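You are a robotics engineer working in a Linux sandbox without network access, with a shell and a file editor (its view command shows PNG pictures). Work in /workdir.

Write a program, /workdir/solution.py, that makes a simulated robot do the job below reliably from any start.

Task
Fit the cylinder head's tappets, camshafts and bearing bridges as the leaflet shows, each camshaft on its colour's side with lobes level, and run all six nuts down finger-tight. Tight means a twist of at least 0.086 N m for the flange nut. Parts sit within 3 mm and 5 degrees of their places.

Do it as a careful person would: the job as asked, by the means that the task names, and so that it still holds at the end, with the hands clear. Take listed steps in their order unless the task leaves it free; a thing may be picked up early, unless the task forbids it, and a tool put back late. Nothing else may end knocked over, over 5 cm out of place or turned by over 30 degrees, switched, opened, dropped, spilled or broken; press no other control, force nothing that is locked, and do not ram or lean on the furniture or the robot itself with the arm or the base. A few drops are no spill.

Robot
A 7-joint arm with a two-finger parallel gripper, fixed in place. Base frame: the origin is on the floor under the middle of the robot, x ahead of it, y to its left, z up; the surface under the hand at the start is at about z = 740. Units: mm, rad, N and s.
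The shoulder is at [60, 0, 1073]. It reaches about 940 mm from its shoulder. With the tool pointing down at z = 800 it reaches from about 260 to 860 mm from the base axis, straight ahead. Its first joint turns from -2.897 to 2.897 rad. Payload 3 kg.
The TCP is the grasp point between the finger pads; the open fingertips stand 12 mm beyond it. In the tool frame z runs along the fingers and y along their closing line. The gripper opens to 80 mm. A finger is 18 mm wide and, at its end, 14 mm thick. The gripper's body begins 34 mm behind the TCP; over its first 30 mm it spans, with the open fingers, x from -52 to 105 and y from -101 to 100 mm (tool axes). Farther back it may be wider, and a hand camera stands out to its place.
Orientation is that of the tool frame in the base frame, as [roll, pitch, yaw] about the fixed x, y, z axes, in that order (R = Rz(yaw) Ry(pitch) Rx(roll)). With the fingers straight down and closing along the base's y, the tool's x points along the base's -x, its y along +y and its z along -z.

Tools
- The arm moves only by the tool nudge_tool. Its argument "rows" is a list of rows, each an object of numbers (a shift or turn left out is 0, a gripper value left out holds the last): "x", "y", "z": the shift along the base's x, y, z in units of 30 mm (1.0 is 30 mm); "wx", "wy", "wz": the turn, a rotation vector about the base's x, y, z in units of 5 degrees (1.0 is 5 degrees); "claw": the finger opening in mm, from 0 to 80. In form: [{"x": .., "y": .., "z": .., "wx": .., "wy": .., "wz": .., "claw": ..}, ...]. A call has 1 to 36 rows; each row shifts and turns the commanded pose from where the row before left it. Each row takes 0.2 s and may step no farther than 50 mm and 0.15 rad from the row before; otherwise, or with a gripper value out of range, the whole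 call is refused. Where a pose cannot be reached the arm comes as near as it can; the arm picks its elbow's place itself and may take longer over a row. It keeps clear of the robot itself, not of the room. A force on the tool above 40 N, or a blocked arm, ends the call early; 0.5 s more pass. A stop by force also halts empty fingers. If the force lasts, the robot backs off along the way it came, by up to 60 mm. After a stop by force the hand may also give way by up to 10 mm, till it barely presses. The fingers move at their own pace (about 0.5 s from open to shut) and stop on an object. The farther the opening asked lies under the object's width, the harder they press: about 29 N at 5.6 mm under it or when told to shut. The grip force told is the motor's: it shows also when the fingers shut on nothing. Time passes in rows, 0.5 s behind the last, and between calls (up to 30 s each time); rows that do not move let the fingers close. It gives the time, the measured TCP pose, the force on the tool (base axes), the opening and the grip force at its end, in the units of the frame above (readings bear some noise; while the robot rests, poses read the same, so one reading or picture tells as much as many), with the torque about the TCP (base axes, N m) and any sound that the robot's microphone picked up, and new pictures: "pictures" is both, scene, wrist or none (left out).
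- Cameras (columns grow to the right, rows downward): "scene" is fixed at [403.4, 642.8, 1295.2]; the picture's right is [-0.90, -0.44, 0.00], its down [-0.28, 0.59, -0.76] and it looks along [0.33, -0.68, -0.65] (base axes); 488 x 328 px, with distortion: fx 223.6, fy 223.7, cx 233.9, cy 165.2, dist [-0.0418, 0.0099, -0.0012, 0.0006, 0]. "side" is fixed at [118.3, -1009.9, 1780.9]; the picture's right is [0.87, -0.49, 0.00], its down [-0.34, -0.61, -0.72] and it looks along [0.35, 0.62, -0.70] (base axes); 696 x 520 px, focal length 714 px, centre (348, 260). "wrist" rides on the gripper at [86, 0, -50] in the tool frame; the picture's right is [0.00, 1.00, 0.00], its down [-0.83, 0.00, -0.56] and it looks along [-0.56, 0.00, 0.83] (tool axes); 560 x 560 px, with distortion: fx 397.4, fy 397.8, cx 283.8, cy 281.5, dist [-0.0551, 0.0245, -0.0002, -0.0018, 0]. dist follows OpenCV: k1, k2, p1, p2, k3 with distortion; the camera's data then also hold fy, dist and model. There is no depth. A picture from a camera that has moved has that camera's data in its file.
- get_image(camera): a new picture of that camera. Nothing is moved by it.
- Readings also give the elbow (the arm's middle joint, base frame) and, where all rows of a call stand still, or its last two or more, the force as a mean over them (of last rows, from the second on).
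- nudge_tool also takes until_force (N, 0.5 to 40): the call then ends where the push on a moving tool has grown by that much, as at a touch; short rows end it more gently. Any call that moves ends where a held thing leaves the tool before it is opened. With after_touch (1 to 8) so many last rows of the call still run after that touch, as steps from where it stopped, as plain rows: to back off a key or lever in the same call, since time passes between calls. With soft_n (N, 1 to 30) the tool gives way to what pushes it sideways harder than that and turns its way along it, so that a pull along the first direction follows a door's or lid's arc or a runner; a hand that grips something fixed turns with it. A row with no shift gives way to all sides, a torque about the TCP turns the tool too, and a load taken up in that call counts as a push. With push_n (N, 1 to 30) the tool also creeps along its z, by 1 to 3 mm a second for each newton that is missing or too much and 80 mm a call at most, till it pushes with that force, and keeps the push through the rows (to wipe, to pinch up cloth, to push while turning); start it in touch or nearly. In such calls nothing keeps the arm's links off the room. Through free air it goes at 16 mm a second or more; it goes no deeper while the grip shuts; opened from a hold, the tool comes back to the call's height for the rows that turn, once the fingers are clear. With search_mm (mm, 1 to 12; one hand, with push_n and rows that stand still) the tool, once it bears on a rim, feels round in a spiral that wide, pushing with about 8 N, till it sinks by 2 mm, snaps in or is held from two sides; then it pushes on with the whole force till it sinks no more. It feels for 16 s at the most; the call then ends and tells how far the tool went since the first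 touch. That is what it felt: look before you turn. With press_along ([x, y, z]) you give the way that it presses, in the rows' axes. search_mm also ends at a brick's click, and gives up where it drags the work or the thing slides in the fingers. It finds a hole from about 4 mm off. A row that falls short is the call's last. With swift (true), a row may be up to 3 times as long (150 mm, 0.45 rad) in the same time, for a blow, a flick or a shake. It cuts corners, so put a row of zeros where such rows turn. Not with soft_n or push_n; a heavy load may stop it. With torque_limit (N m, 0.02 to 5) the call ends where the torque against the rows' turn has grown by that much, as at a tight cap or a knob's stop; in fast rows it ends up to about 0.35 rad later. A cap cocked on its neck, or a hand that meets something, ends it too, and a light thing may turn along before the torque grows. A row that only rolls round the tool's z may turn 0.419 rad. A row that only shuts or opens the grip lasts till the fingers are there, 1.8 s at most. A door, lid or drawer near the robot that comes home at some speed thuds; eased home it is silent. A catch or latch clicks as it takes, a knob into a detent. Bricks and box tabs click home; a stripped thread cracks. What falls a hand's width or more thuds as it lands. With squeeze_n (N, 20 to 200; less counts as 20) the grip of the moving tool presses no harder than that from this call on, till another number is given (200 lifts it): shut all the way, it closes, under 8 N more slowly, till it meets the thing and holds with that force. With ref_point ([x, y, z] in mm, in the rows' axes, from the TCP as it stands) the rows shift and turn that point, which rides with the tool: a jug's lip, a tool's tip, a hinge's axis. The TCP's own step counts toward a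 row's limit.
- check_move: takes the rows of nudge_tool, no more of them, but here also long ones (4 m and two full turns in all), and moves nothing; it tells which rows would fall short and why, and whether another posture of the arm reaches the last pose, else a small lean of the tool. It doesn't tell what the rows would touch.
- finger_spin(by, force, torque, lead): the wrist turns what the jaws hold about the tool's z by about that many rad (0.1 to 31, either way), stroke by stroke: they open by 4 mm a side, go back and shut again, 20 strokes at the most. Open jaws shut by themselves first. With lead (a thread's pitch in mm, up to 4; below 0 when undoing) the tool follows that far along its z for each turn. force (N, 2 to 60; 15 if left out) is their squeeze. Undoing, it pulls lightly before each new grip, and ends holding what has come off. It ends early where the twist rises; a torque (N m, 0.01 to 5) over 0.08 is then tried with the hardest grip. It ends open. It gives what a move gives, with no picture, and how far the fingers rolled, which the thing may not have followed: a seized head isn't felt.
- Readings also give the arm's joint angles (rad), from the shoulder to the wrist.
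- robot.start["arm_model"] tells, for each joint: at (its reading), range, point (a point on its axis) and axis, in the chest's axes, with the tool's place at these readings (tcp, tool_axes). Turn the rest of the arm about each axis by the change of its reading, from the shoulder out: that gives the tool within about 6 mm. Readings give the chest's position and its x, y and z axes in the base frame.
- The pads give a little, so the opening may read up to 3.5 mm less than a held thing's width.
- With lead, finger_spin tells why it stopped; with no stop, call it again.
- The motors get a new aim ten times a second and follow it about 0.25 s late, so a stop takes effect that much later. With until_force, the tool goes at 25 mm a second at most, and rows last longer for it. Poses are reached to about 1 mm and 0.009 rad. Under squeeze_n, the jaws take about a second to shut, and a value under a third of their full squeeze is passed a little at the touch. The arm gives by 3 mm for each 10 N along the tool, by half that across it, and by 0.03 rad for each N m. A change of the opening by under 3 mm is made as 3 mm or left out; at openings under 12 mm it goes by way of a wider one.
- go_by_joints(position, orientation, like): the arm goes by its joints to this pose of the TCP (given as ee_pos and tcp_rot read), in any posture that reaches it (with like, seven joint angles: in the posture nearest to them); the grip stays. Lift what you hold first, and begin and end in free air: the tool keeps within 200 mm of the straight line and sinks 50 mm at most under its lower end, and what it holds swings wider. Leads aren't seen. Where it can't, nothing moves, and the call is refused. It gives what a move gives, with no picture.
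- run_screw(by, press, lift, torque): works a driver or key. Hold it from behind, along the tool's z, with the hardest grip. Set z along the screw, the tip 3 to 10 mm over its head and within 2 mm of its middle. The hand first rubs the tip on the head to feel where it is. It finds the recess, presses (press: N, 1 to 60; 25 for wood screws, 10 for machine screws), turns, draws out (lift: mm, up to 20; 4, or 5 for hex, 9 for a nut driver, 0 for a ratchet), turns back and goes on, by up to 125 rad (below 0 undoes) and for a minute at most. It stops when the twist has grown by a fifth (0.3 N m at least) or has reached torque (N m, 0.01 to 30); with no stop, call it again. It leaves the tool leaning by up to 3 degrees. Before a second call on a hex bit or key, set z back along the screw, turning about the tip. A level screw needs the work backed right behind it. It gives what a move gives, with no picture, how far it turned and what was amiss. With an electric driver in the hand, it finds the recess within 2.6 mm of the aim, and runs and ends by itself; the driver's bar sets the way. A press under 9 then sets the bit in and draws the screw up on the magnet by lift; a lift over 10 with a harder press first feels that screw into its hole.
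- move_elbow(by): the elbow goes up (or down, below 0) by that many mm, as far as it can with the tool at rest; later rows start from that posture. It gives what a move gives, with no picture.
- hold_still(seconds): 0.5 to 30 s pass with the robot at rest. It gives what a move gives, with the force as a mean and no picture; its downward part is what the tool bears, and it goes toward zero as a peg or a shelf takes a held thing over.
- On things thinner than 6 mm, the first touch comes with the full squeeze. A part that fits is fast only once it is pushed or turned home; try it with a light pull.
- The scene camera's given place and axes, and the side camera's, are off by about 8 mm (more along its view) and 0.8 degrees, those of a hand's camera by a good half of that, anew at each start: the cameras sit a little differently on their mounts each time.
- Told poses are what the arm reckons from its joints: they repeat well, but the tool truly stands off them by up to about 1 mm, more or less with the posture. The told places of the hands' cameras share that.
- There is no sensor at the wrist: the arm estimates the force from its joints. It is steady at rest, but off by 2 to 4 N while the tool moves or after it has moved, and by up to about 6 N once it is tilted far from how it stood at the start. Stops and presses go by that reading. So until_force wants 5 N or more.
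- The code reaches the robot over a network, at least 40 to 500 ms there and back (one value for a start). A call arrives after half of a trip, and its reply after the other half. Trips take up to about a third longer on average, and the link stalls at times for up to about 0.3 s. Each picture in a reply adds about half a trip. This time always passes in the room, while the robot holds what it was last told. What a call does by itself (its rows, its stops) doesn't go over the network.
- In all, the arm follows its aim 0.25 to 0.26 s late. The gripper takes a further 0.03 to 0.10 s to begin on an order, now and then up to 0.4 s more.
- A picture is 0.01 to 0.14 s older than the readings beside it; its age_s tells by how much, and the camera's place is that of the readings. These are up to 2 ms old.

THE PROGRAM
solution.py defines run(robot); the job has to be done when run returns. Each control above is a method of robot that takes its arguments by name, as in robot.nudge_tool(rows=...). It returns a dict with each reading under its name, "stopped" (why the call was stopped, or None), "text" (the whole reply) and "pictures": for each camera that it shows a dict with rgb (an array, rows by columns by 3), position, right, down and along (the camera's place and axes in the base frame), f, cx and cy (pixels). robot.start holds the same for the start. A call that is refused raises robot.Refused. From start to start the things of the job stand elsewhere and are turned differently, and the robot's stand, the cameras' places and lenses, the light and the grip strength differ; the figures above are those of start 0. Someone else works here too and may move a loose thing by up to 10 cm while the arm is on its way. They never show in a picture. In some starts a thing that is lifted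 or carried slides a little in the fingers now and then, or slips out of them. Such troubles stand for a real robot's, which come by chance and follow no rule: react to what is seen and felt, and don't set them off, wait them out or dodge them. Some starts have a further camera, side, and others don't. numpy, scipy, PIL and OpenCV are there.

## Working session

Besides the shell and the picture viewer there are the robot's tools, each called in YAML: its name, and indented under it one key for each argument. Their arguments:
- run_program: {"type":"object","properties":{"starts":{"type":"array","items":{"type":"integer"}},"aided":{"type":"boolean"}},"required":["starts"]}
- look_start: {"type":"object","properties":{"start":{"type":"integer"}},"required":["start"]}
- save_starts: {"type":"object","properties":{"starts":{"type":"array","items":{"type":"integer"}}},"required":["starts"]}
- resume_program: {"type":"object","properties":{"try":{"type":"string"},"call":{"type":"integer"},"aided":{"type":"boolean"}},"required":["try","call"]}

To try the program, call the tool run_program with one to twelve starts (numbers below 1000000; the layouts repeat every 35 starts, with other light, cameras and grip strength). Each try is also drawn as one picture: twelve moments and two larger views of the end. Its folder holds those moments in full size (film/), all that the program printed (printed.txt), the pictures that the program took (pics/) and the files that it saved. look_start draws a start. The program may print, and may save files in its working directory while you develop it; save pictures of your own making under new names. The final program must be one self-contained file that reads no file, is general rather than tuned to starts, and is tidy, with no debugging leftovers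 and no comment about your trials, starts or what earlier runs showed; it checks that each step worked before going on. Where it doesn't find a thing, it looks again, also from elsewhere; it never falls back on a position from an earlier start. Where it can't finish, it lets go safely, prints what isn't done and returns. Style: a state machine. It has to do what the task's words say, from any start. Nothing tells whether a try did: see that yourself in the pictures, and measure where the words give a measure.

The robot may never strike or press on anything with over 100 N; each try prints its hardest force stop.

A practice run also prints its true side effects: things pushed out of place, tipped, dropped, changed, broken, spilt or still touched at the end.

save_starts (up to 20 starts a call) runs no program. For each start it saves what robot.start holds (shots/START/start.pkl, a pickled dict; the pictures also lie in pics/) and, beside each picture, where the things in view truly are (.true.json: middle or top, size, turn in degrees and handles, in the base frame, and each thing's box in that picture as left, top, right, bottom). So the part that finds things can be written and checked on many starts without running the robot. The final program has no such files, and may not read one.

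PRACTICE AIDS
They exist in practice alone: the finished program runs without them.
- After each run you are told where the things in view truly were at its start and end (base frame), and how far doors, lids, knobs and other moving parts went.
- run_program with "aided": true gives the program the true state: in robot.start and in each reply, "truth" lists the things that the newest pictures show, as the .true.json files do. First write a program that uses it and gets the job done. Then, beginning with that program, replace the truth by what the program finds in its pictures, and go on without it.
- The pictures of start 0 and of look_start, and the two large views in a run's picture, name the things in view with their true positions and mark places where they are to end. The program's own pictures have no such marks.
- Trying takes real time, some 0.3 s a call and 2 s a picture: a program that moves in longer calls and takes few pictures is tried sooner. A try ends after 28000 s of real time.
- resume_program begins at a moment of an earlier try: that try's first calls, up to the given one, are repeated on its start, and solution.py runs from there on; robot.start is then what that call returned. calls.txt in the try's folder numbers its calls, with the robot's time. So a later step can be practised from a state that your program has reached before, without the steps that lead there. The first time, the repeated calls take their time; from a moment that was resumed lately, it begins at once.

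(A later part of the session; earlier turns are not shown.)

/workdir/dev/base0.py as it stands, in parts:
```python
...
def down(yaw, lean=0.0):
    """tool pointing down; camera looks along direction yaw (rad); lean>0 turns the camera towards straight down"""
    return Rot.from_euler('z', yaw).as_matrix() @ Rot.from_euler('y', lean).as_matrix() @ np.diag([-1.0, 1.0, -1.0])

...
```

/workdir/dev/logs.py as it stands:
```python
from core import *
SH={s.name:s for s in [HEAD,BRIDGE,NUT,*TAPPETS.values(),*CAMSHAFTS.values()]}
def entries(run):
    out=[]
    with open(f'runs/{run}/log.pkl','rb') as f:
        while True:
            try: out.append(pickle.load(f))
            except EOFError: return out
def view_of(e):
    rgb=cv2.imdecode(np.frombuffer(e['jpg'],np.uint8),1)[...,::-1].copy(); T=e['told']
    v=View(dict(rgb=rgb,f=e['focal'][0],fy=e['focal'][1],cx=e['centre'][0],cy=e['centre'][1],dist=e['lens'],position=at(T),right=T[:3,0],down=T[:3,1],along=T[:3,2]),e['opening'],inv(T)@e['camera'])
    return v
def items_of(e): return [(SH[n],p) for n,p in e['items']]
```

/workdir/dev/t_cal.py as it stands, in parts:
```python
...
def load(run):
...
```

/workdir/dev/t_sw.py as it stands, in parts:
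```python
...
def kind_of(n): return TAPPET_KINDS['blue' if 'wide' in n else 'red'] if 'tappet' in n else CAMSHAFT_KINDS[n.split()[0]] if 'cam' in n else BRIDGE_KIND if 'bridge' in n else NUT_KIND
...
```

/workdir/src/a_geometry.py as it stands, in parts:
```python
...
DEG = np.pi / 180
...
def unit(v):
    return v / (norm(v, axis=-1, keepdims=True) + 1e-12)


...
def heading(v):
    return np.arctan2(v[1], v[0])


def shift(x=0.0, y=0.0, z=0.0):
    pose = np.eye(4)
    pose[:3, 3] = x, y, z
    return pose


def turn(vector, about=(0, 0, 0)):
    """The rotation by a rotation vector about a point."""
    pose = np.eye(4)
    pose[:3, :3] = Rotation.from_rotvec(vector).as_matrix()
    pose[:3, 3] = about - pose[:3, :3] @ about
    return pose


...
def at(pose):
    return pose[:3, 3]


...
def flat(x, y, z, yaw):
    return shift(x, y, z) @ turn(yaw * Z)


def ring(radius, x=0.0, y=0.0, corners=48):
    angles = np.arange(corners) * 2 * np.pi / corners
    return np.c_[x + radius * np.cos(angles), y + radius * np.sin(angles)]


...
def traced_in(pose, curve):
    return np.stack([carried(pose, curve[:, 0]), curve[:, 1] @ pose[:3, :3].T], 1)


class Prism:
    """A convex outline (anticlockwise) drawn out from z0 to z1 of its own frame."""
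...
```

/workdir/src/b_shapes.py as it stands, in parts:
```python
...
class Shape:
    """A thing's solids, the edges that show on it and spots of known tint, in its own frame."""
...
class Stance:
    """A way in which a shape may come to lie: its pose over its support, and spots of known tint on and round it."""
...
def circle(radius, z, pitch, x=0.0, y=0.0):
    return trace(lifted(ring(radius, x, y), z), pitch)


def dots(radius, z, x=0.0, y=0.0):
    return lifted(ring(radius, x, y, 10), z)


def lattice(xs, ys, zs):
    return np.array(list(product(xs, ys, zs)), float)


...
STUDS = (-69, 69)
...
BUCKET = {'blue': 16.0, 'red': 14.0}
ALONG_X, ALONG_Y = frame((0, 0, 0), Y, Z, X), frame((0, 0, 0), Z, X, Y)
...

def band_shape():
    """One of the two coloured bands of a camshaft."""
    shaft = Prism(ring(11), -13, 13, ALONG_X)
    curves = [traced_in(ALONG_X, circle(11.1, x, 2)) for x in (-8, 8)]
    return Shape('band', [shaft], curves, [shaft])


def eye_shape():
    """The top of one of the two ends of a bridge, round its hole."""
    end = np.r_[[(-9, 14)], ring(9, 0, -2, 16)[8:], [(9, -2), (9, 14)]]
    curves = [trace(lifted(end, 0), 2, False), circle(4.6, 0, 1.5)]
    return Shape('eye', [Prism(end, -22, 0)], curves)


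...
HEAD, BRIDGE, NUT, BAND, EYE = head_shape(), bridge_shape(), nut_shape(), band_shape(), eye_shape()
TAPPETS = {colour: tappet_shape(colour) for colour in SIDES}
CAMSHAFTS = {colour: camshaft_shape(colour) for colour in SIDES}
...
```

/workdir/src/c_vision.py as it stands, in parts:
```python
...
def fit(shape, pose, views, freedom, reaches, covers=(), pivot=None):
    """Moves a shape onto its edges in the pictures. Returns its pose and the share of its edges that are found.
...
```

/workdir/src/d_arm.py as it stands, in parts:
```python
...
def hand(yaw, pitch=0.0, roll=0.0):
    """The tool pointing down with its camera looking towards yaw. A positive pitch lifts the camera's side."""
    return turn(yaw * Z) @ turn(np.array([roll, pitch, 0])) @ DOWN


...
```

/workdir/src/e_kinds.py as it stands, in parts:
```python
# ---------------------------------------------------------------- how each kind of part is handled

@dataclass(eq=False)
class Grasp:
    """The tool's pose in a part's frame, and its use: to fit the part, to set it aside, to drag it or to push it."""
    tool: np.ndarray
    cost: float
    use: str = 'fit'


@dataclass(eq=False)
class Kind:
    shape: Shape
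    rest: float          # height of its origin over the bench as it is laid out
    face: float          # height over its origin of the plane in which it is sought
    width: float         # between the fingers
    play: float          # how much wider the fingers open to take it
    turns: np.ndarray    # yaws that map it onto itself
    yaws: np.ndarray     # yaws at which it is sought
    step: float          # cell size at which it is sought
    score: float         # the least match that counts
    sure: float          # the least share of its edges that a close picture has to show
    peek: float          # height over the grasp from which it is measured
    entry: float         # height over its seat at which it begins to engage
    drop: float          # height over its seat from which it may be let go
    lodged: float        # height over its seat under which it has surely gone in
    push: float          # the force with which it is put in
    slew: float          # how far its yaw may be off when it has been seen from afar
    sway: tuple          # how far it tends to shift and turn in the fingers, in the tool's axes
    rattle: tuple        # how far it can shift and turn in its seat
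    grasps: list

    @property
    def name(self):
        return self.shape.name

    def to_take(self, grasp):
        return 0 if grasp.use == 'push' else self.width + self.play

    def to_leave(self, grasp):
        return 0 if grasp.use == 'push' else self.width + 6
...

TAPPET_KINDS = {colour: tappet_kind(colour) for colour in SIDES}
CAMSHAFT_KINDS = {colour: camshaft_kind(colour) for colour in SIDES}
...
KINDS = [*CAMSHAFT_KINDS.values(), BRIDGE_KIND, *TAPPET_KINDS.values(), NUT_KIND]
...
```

```bash
cd /workdir && python3 - <<'E'
p='src/b_shapes.py'; s=open(p).read()
a=s.index("def band_shape"); b=s.index("def eye_shape")
s=s[:a]+'''def band_shape():
    """One of the two coloured bands of a camshaft."""
    shaft = Prism(ring(11), -13, 13, ALONG_Y)
    return Shape('band', [shaft], [traced_in(ALONG_Y, circle(11.1, y, 2)) for y in (-8, 8)], [shaft])


'''+s[b:]
open(p,'w').write(s)

open('src/e_kinds.py','w').write('''# ---------------------------------------------------------------- how each kind of part is handled

@dataclass(eq=False)
class Grasp:
    """The tool's pose in a part's frame, and its use: to fit the part, to set it aside, to drag it or to push it."""
    tool: np.ndarray
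    cost: float
    use: str = 'fit'
    rest: np.ndarray = None    # the pose over the bench in which it can put the part down, if that isn't upright
    tilt: float = 0.0          # how many degrees from upright the part then comes to lie
    slack: float = 0.0         # how much wider or narrower than usual the part may be between the fingers


@dataclass(eq=False)
class Kind:
    shape: Shape
    rest: float          # height of its origin over the bench as it is laid out
    face: float          # height over its origin of the plane in which it is sought
    width: float         # between the fingers
    play: float          # how much wider the fingers open to take it
    turns: np.ndarray    # yaws that map it onto itself
    yaws: np.ndarray     # yaws at which it is sought
    step: float          # cell size at which it is sought
    score: float         # the least match that counts
    sure: float          # the least share of its edges that a close picture has to show
    peek: float          # height over the grasp from which it is measured
    entry: float         # height over its seat at which it begins to engage
    drop: float          # height over its seat from which it may be let go
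    lodged: float        # height over its seat under which it has surely gone in
    push: float          # the force with which it is put in
    slew: float          # how far its yaw may be off when it has been seen from afar
    sway: tuple          # how far it tends to shift and turn in the fingers, in the tool's axes
    rattle: tuple        # how far it can shift and turn in its seat
    grasps: list
    rescues: list        # further grasps, for a part that has fallen
    stances: list        # how it may lie when it has fallen; for a long part, how each of its two marks may
    marks: np.ndarray = None    # where these marks are on a long part
    rolls: tuple = (0,)         # how many degrees a long part may have rolled about them

    @property
    def name(self):
        return self.shape.name

    def to_take(self, grasp):
        return 0 if grasp.use == 'push' else self.width + self.play + grasp.slack

    def to_leave(self, grasp):
        return 0 if grasp.use == 'push' else self.width + 6 + grasp.slack

    def through(self, first, second):
        """The poses of a long part whose marks are at two points."""
        way, middle = unit(second - first), (first + second) / 2
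        level = flat(*middle, heading(way) - heading(self.marks[1] - self.marks[0])) @ shift(*-self.marks.mean(0))
        sloped = turn(np.arcsin(way[2]) * unit(np.cross(way, Z)), middle) @ level
        return [turn(roll * DEG * way, middle) @ sloped for roll in self.rolls]


def lean_cost(degrees):
    return abs(degrees) / 12 + (degrees / 25) ** 2


def tipped(height, degrees):
    return shift(z=height) @ turn(degrees * DEG * Y)


def turning_grasps(lying, upside_down, hold):
    """Grasps on a round part that lies on its side or upside down.

    Those that lean far enough put it down a quarter turn nearer to upright, leaning the other way.
    The others only move it. `hold` gives the tool's pose for a stance, a yaw and a pitch.
    """
    grasps = []
    for stance, tilt in ((lying, 90), (upside_down, 180)):
        for yaw, pitch, after in ((0, 44, -34), (0, 51, -32), (180, -27, 51), (180, -33, 50)):
            tool = inv(stance) @ hold(stance, yaw, pitch)
            rest = shift(z=1) @ hold(None, yaw, after) @ inv(tool)
            grasps.append(Grasp(tool, (tilt - 90) / 8, 'aside', rest, tilt - 90))
        for yaw, pitch in product(range(0, 360, 30), (0, 15, -15, 30, -30, 44)):
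            grasps.append(Grasp(inv(stance) @ hold(stance, yaw, pitch), tilt / 8 + (yaw % 180 > 0) + (yaw % 90 > 0),
                                'aside', stance, tilt, 8))
    return grasps


def tappet_kind(colour):
    shape, radius = TAPPETS[colour], BUCKET[colour]
    grasps = [Grasp(shift(z=13) @ hand(0, pitch * DEG), lean_cost(pitch)) for pitch in (0, 10, -10, 19, -19, 27, -27, 35, -35, 45)]

    def hold(stance, yaw, pitch):
        return shift(z=radius + 1 if stance is None else stance[2, 3]) @ hand(yaw * DEG, pitch * DEG) @ shift(z=-8)

    side = {'dark': lattice([0], (-5, -2, 2, 5), [2 * radius]), 'grey': lattice((-9, -5, 5, 9), (-5, 0, 5), [2 * radius]),
            'light': lattice((-6, 6), (-5, 0, 5), [2 * radius])}
    stances = [Stance(shape, tipped(13, 0), range(1), {colour: dots(3.5, 26)}),
               Stance(shape, tipped(13, 180), range(1), {'grey': dots(radius - 5, 26), 'light': dots(6, 26)})]
    stances += [Stance(shape, tipped(radius, tilt), range(0, 180, 15), side) for tilt in (90, -90)]
    return Kind(shape, rest=13, face=13, width=2 * radius, play=12, turns=np.arange(0, 360, 15) * DEG,
                yaws=np.zeros(1), step=1.5, score=1.05, sure=0.4, peek=45, entry=18, drop=9, lodged=13,
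                push=8, slew=0, sway=(2, 0.3, 1.5, 0.01, 0.05, 0), rattle=(0.5, 0.5, 3, 0.02, 0.02, 0), grasps=grasps,
                rescues=turning_grasps(tipped(radius, 90), tipped(13, 180), hold), stances=stances)


def camshaft_kind(colour):
    def grasp(roll):
        return shift(-48.6, 0, 0) @ turn(-roll * DEG * X) @ shift(z=2) @ hand(np.pi)

    def on_bench(roll):
        return tipped(21, 3.9) @ turn(roll * DEG * X)

    grasps = [Grasp(grasp(roll), lean_cost(roll)) for roll in (0, 6, -6, 12, -12, 18, -18)]
    # It is always rolled the way that doesn't stand it on its last lobe's nose.
    rescues = [Grasp(grasp(roll), 1 + abs(after) / 6, 'aside', on_bench(after), abs(after))
               for roll in range(-42, 240, 7) for after in [roll - np.clip(roll, -24, 24)]]
    spots = {colour: lattice((-5, 0, 5), (-4, 4), [20]), 'grey': lattice((-4, 4), (-13, 13), [20])}
    return Kind(CAMSHAFTS[colour], rest=41.7, face=2, width=22, play=16, turns=np.zeros(1),
                yaws=np.arange(0, 360, 4) * DEG, step=2, score=0.55, sure=0.35, peek=75, entry=16, drop=0,
                lodged=2.5, push=10, slew=0.02, sway=(2, 0.3, 1.5, 0.15, 0.05, 0.01), rattle=(2, 0.5, 1.5, 0.08, 0.01, 0.003),
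                grasps=grasps, rescues=rescues, stances=[Stance(BAND, shift(z=11), range(0, 180, 30), spots)],
                marks=lattice((-50, 50), [0], [0]), rolls=tuple(range(0, 360, 40)))


def bridge_kind():
    grasps = [Grasp(shift(0, y, 7) @ hand(np.pi / 2, pitch * DEG), lean_cost(pitch) + abs(y) / 15,
                    'fit' if abs(y) < 35 else 'drag')
              for y in (0, -15, 15, -30, -50, -62, -72) for pitch in (0, 12, -12, 22, -22, 32, -32, 44)]
    grasps += [Grasp(shift(0, -100, 6) @ hand(yaw, pitch * DEG), lean_cost(pitch) + 6, 'push')
               for yaw in (0, np.pi) for pitch in (0, -22, -30)]
    spots = {'grey': lattice((-5, 5), (8, 13), [22]), 'light': lattice((-5, 5), (8, 13), [22])}
    return Kind(BRIDGE, rest=11, face=11, width=18, play=14, turns=np.array([0, np.pi]),
                yaws=np.arange(0, 180, 3) * DEG, step=2, score=1.1, sure=0.45, peek=50, entry=31.5, drop=0,
                lodged=12, push=8, slew=0.03, sway=(2, 0.3, 1.5, 0.005, 0.006, 0.01), rattle=(0.7, 0.7, 2, 0.01, 0.01, 0.005),
                grasps=grasps, rescues=[], stances=[Stance(EYE, shift(z=22), range(0, 360, 24), spots)],
                marks=lattice([0], STUDS, [11]))


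def nut_kind():
    grasps = [Grasp(shift(z=8.5) @ hand(skew * DEG, pitch * DEG) @ shift(z=-0.06 * abs(pitch)),
                    lean_cost(pitch) + abs(skew) / 15, 'aside' if pitch or skew else 'fit')
              for skew in (0, 10, -10, 20, -20, 30) for pitch in (0, 12, -12, 22, -22, 31, -31, 44)]

    def hold(stance, yaw, pitch):
        corner = 12 * np.cos(pitch * DEG) + 9.5 * np.sin(abs(pitch) * DEG)
        return shift(z=corner + 1.5) @ hand(yaw * DEG, pitch * DEG)

    lying = tipped(7.4, 99) @ turn(30 * DEG * Z)
    spots = {'dark': dots(5, 7), 'light': dots(15, 3)}
    stances = [Stance(NUT, tipped(6, 0), range(0, 60, 20), spots), Stance(NUT, tipped(6, 180), range(0, 60, 30), spots),
               Stance(NUT, lying, range(0, 360, 30), spots)]
    return Kind(NUT, rest=6, face=4, width=13, play=12, turns=np.arange(0, 360, 60) * DEG,
                yaws=np.arange(0, 60, 12) * DEG, step=1.2, score=1.0, sure=0.35, peek=40, entry=9.5, drop=5,
                lodged=8.8, push=6, slew=0.3, sway=(1, 0.3, 1, 0.005, 0.03, 0.01), rattle=(0.5, 0.5, 3, 0, 0, 0.3),
                grasps=grasps, rescues=turning_grasps(lying, tipped(6, 180), hold), stances=stances)


'''+(lambda s:s[s.index("TAPPET_KINDS = {"):])(open('src/e_kinds.py').read()) if False else '') if False else None
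E
git -C /workdir status 2>/dev/null | head -1; wc -l src/e_kinds.py
```

```text
133 src/e_kinds.py
```

```bash
cd /workdir && grep -h 'no way' runs/0{09,10,11}_*/notes.txt | sed 's/  */ /g' | cut -c1-190 | head -20; cat > dev/t_x.py <<'E'
from logs import *
from t_sw import kind_of
K={k.name:k for k in KINDS}; res={}
for run in ('011_start1','011_start2','011_start3','011_start5','010_start35','010_start63','010_start65','009_start13'):
    E=entries(run); S=[e for e in E if e['tag']=='survey'][:6]; views=[view_of(e) for e in S]; head=S[0]['head']
    H,TR=pickle.load(open('dev/lay.pkl','rb')); truth=TR[int(run.split('start')[1])%35]
    for n,p in S[0]['items']:
        k=K[n]; ok=any(kind_of(t['name']) is k and norm(np.array(t['centre'])[:2]-at(p)[:2])<20 for t in truth)
        q=fit(k.shape,p,views,(3,3,0,0,0,k.slew),(3,2,2),[(HEAD,head)])[1]
        qs=max(fit(k.shape,p,[v],(3,3,0,0,0,k.slew),(3,2,2),[(HEAD,head)])[1] for v in views)
        res.setdefault((n.split()[-1],ok),[]).append((q,qs))
for k,r in sorted(res.items()): r=np.array(r); print(k,len(r),np.sort(r[:,0])[:6] if k[1] else np.sort(r[:,0])[::-1][:10],np.sort(r[:,1])[:6] if k[1] else np.sort(r[:,1])[::-1][:10])
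E
python3 dev/t_x.py
```

```text
569 no way False [ 661.1 411.6 1046.6] [-30. 16. -0.] 692.53 -1.91 [2.068, -0.311, -1.831, 1.976, -0.164, 1.333, 0.583]
569 no way False [ 657.8 399.5 1046.6] [ 0. 16. 0.] 708.35 -1.37 [2.068, -0.311, -1.831, 1.976, -0.164, 1.333, 0.583]
569 no way False [ 658.7 393.2 1046.6] [15. 16. 0.] 713.10 -1.10 [2.068, -0.311, -1.831, 1.976, -0.164, 1.333, 0.583]
569 no way False [ 616.9 399.5 1040.4] [0. 8. 0.] 647.75 -1.41 [2.068, -0.311, -1.831, 1.976, -0.164, 1.333, 0.583]
569 no way False [ 619.1 416.3 1040.4] [-15. 8. -0.] 653.01 -1.69 [2.068, -0.311, -1.831, 1.976, -0.164, 1.333, 0.583]
569 no way False [ 682.1 375.2 1046.6] [90. 16. 0.] 695.83 0.24 [2.068, -0.311, -1.831, 1.976, -0.164, 1.333, 0.583]
569 no way False [ 503.1 548.7 1046.6] [15. 16. 0.] 693.68 -1.41 [2.068, -0.311, -1.831, 1.976, -0.164, 1.333, 0.583]
569 no way False [ 505.5 542.9 1046.6] [30. 16. 0.] 698.81 -1.15 [2.068, -0.311, -1.831, 1.976, -0.164, 1.333, 0.583]
569 no way False [ 509.4 537.8 1046.6] [45. 16. -0.] 701.23 -0.87 [2.068, -0.311, -1.831, 1.976, -0.164, 1.333, 0.583]
569 no way False [ 526.5 530.7 1046.6] [90. 16. 0.] 691.39 -0.06 [2.068, -0.311, -1.831, 1.976, -0.164, 1.333, 0.583]
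569 no way False [ 470.1 522.4 1040.4] [30. 8. -0.] 631.00 -1.17 [2.068, -0.311, -1.831, 1.976, -0.164, 1.333, 0.583]
569 no way False [ 532.8 531.6 1046.6] [105. 16. -0.] 683.39 0.20 [2.068, -0.311, -1.831, 1.976, -0.164, 1.333, 0.583]
569 no way False [ 331.2 557.6 1046.6] [45. 16. -0.] 620.89 -1.12 [2.068, -0.311, -1.831, 1.976, -0.164, 1.333, 0.583]
569 no way False [ 336.2 553.8 1046.6] [60. 16. 0.] 623.02 -0.85 [2.068, -0.311, -1.831, 1.976, -0.164, 1.333, 0.583]
569 no way False [ 342.1 551.3 1046.6] [75. 16. 0.] 622.20 -0.57 [2.068, -0.311, -1.831, 1.976, -0.164, 1.333, 0.583]
569 no way False [ 360.5 586.9 1047.1] [45. 24. 0.] 687.77 -1.10 [2.068, -0.311, -1.831, 1.976, -0.164, 1.333, 0.583]
569 no way False [ 348.4 550.5 1046.6] [90. 16. 0.] 618.50 -0.30 [2.068, -0.311, -1.831, 1.976, -0.164, 1.333, 0.583]
569 no way False [ 354.6 551.3 1046.6] [105. 16. -0.] 612.27 -0.03 [2.068, -0.311, -1.831, 1.976, -0.164, 1.333, 0.583]
569 no way False [ 184.8 496.1 1046.6] [45. 16. -0.] 513.74 -1.32 [2.068, -0.311, -1.831, 1.976, -0.164, 1.333, 0.583]
569 no way False [ 181. 501.1 1046.6] [30. 16. 0.] 507.01 -1.60 [2.068, -0.311, -1.831, 1.976, -0.164, 1.333, 0.583]
('bridge', False) 4 [0.35 0.33 0.31 0.11] [0.35 0.35 0.31 0.11]
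('bridge', True) 25 [0.25 0.27 0.62 0.64 0.71 0.76] [0.27 0.75 0.85 0.87 0.91 0.91]
('camshaft', True) 16 [0.31 0.42 0.55 0.56 0.62 0.64] [0.66 0.69 0.7  0.78 0.79 0.8 ]
('nut', False) 24 [0.79 0.77 0.77 0.76 0.75 0.74 0.73 0.73 0.72 0.72] [0.88 0.87 0.86 0.85 0.84 0.84 0.83 0.83 0.81 0.8 ]
('nut', True) 24 [0.36 0.41 0.42 0.46 0.5  0.57] [0.5  0.5  0.55 0.57 0.63 0.66]
('tappet', False) 2 [0.35 0.33] [0.35 0.33]
('tappet', True) 64 [0.21 0.27 0.28 0.29 0.3  0.52] [0.25 0.32 0.33 0.33 0.55 0.58]
```

```bash
cd /workdir && for r in runs/0{09,10,11}_*; do echo $r $(grep -c 'no way' $r/notes.txt); done | grep -v ' 0$'; grep -v '#' runs/011_start5/notes.txt | grep -n -m1 -B6 'no way' | cut -c1-200; grep 'no way' runs/011_start5/notes.txt | awk '{print $1}' | uniq -c | head -20; tail -c 1500 runs/011_start5/calls.txt; python3 -c "
import pickle
s=pickle.load(open('shots/0/start.pkl','rb')); print(s['arm_model']['range'], s['arm_model']['at'])"
```

```text
runs/011_start5 23
237-554 peek q0.92 [ 1.9 -2.7 -0.2][-0.   0.   8.2]
238-554 == GRASP
239-560 down 13.12 [ -0.5  -1.1 -13.1][ 0.1 -0.  -0.3]
240-561 == LOOK_AGAIN
241-561 == CHOOSE
242-561 == INSPECT
243:569 no way False [ 661.1  411.6 1046.6] [-30.  16.  -0.] 692.53 -1.91 [2.068, -0.311, -1.831, 1.976, -0.164, 1.333, 0.583]
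     23 569

370 577.4 s check_move
371 577.8 s check_move
372 578.2 s check_move
373 578.8 s check_move
374 579.2 s check_move
375 579.7 s check_move
376 580.2 s check_move
377 580.6 s check_move
378 581.1 s check_move
379 586.2 s nudge_tool
380 586.7 s get_image
381 587.4 s check_move
382 591.1 s nudge_tool
383 591.5 s get_image
384 592.2 s check_move
385 594.5 s nudge_tool
386 594.9 s get_image
387 595.7 s check_move
388 600.8 s nudge_tool
389 601.2 s get_image
390 601.9 s check_move
391 603.8 s nudge_tool
392 604.2 s get_image
393 605.0 s check_move
394 609.8 s nudge_tool
395 610.2 s get_image
396 610.9 s check_move
397 613.2 s nudge_tool
398 613.6 s get_image
399 614.4 s check_move
400 617.0 s nudge_tool
401 617.4 s get_image
402 618.2 s check_move
403 619.9 s nudge_tool
404 620.3 s get_image
405 621.0 s check_move
406 623.9 s nudge_tool
407 624.3 s get_image
408 625.1 s check_move
409 626.7 s nudge_tool
410 627.1 s get_image
411 627.9 s check_move
412 632.8 s nudge_tool
413 633.2 s get_image
414 633.9 s check_move
415 638.0 s nudge_tool
416 638.4 s get_image
417 639.2 s check_move
418 645.1 s nudge_tool
419 645.5 s get_image
420 646.2 s check_move
421 650.1 s nudge_tool
422 650.5 s get_image
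423 651.2 s check_move
424 654.4 s nudge_tool
425 654.8 s get_image
426 655.5 s check_move
427 657.4 s nudge_tool
428 657.8 s get_image
429 658.5 s check_move
430 664.7 s nudge_tool
431 665.1 s get_image
432 665.8 s check_move
433 669.3 s nudge_tool
434 669.7 s get_image
435 673.0 s nudge_tool
[[-2.86234, 2.86234], [-1.72788, 1.72788], [-2.86234, 2.86234], [0.10472, 3.03687], [-2.86234, 2.86234], [-0.57596, 3.12414], [-3.64774, 2.07694]] [0.76219, -0.36739, 0.02147, 2.35567, 0.00855, 1.15314, 0.77824]
```

```bash
cd /workdir && sed -n '350,360p' runs/011_start5/calls.txt; cat > solution.py <<'E'
import numpy as np
def run(robot):
    r = robot.start
    print(r['joint angles'], r['ee_pos'], r['tcp_rot'], r['elbow'])
    r = robot.nudge_tool(rows=[{'z': 1.0}] * 10); print('up', r['joint angles'], r['ee_pos'], r['elbow'])
    print(robot.check_move(rows=[{'x': 0, 'y': 10.0}])['text'])
    r = robot.move_elbow(by=100); print('elbow', r['joint angles'], r['ee_pos'], r['elbow'], r['stopped'])
    print(robot.check_move(rows=[{'x': 0, 'y': 10.0}])['text'])
    q = r['joint angles']; b = float(np.arctan2(r['ee_pos'][1], r['ee_pos'][0] - 60))
    r = robot.go_by_joints(position=r['ee_pos'], orientation=r['tcp_rot'], like=[b, 0.0, 0.0, 2.0, 0.0, 1.1, q[6]])
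    print('joints', r['joint angles'], r['ee_pos'], r['elbow'], r['stopped'], r['time'])
E
```

```text
350 566.3 s nudge_tool
351 566.7 s get_image
352 567.4 s check_move
353 569.3 s nudge_tool
354 569.7 s get_image
355 570.5 s check_move
356 570.9 s check_move
357 571.3 s check_move
358 571.8 s check_move
359 572.2 s check_move
360 572.7 s check_move
```

resume_program:
  try: "011_start5"
  call: 353

```text
start 5: the program ran to its end; ended at 580 s after 5 calls; force stops 2, the hardest at 66 N; side effects: none; picture: runs/012_start5/film.png
truly, at the start (base frame, mm): blue inlet camshaft middle [706.0, 178.0, 781.0], turned -52.0 degrees; wide bucket tappet middle [160.0, 641.0, 753.0], turned -16.0 degrees; wide bucket tappet middle [478.0, 557.0, 753.0], turned -24.0 degrees; wide bucket tappet middle [414.0, 631.0, 753.0], turned -70.0 degrees; wide bucket tappet middle [396.0, 548.0, 753.0], turned -67.0 degrees; red exhaust camshaft middle [764.0, 224.0, 781.0], turned -52.0 degrees; narrow bucket tappet middle [294.0, 629.0, 753.0], turned -16.0 degrees; narrow bucket tappet middle [444.0, 497.0, 753.0], turned -49.0 degrees; narrow bucket tappet middle [216.0, 708.0, 753.0], turned -76.0 degrees; narrow bucket tappet middle [285.0, 550.0, 753.0], turned -51.0 degrees; bearing bridge middle [134.0, 541.0, 751.0], turned -41.0 degrees; bearing bridge middle [186.0, 490.0, 751.0], turned -33.0 degrees; bearing bridge middle [282.0, 424.0, 751.0], turned -70.0 degrees; flange nut middle [491.0, 170.0, 746.0], turned -65.0 degrees; flange nut middle [557.0, 168.0, 746.0], turned -11.0 degrees; flange nut middle [563.0, 92.0, 746.0], turned -8.0 degrees
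truly, at the end (base frame, mm): blue inlet camshaft middle [635.0, 234.0, 824.0], turned -45.0 degrees; wide bucket tappet middle [192.0, 626.0, 753.0], turned -27.0 degrees; wide bucket tappet middle [478.0, 557.0, 753.0], turned -24.0 degrees; wide bucket tappet middle [426.0, 610.0, 753.0], turned -66.0 degrees; wide bucket tappet middle [327.0, 542.0, 753.0], turned -64.0 degrees; red exhaust camshaft middle [707.0, 318.0, 783.0], turned -81.0 degrees; narrow bucket tappet middle [291.0, 627.0, 753.0], turned -17.0 degrees; narrow bucket tappet middle [483.0, 384.0, 835.0], turned -81.0 degrees; narrow bucket tappet middle [357.0, 533.0, 754.0], turned -18.0 degrees; narrow bucket tappet middle [470.0, 498.0, 754.0], turned 19.0 degrees; bearing bridge middle [191.0, 528.0, 751.0], turned -56.0 degrees; bearing bridge middle [252.0, 455.0, 761.0], turned 21.0 degrees; bearing bridge middle [288.0, 425.0, 751.0], turned -69.0 degrees; flange nut middle [465.0, 139.0, 747.0], turned -63.0 degrees; flange nut middle [557.0, 168.0, 746.0], turned -11.0 degrees; flange nut middle [565.0, 113.0, 746.0], turned -12.0 degrees
[2.068, -0.311, -1.831, 1.976, -0.164, 1.333, 0.583] [573.2, 94.1, 1045.9] [3.14, -0.279, 2.88] [186.1, -64.9, 1367.2]
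up [2.449, -0.452, -1.862, 0.991, -0.271, 2.185, 0.723] [573.0, 93.5, 1346.2] [233.1, -41.0, 1347.1]
would fall short: row 1 (row 1: joint 1 at its end (1 is at the shoulder); short by 178.0 mm and 0.0 rad; no clear posture reaches the last pose from here; it does with the tool turned by [0.489, -0.14, -0.14] rad about the base axes)
elbow [2.546, -0.365, -2.094, 0.997, -0.155, 2.168, 0.646] [572.9, 94.1, 1345.7] [225.0, -26.3, 1354.0] None
would fall short: row 1 (row 1: joint 1 at its end (1 is at the shoulder); short by 178.0 mm and 0.0 rad; no clear posture reaches the last pose from here; it does with the tool turned by [0.489, -0.14, -0.14] rad about the base axes)
joints [-0.033, 0.236, 0.209, 1.004, 0.086, 2.157, 0.478] [572.8, 94.1, 1345.8] [213.1, 12.1, 1362.0] None 579.7
```

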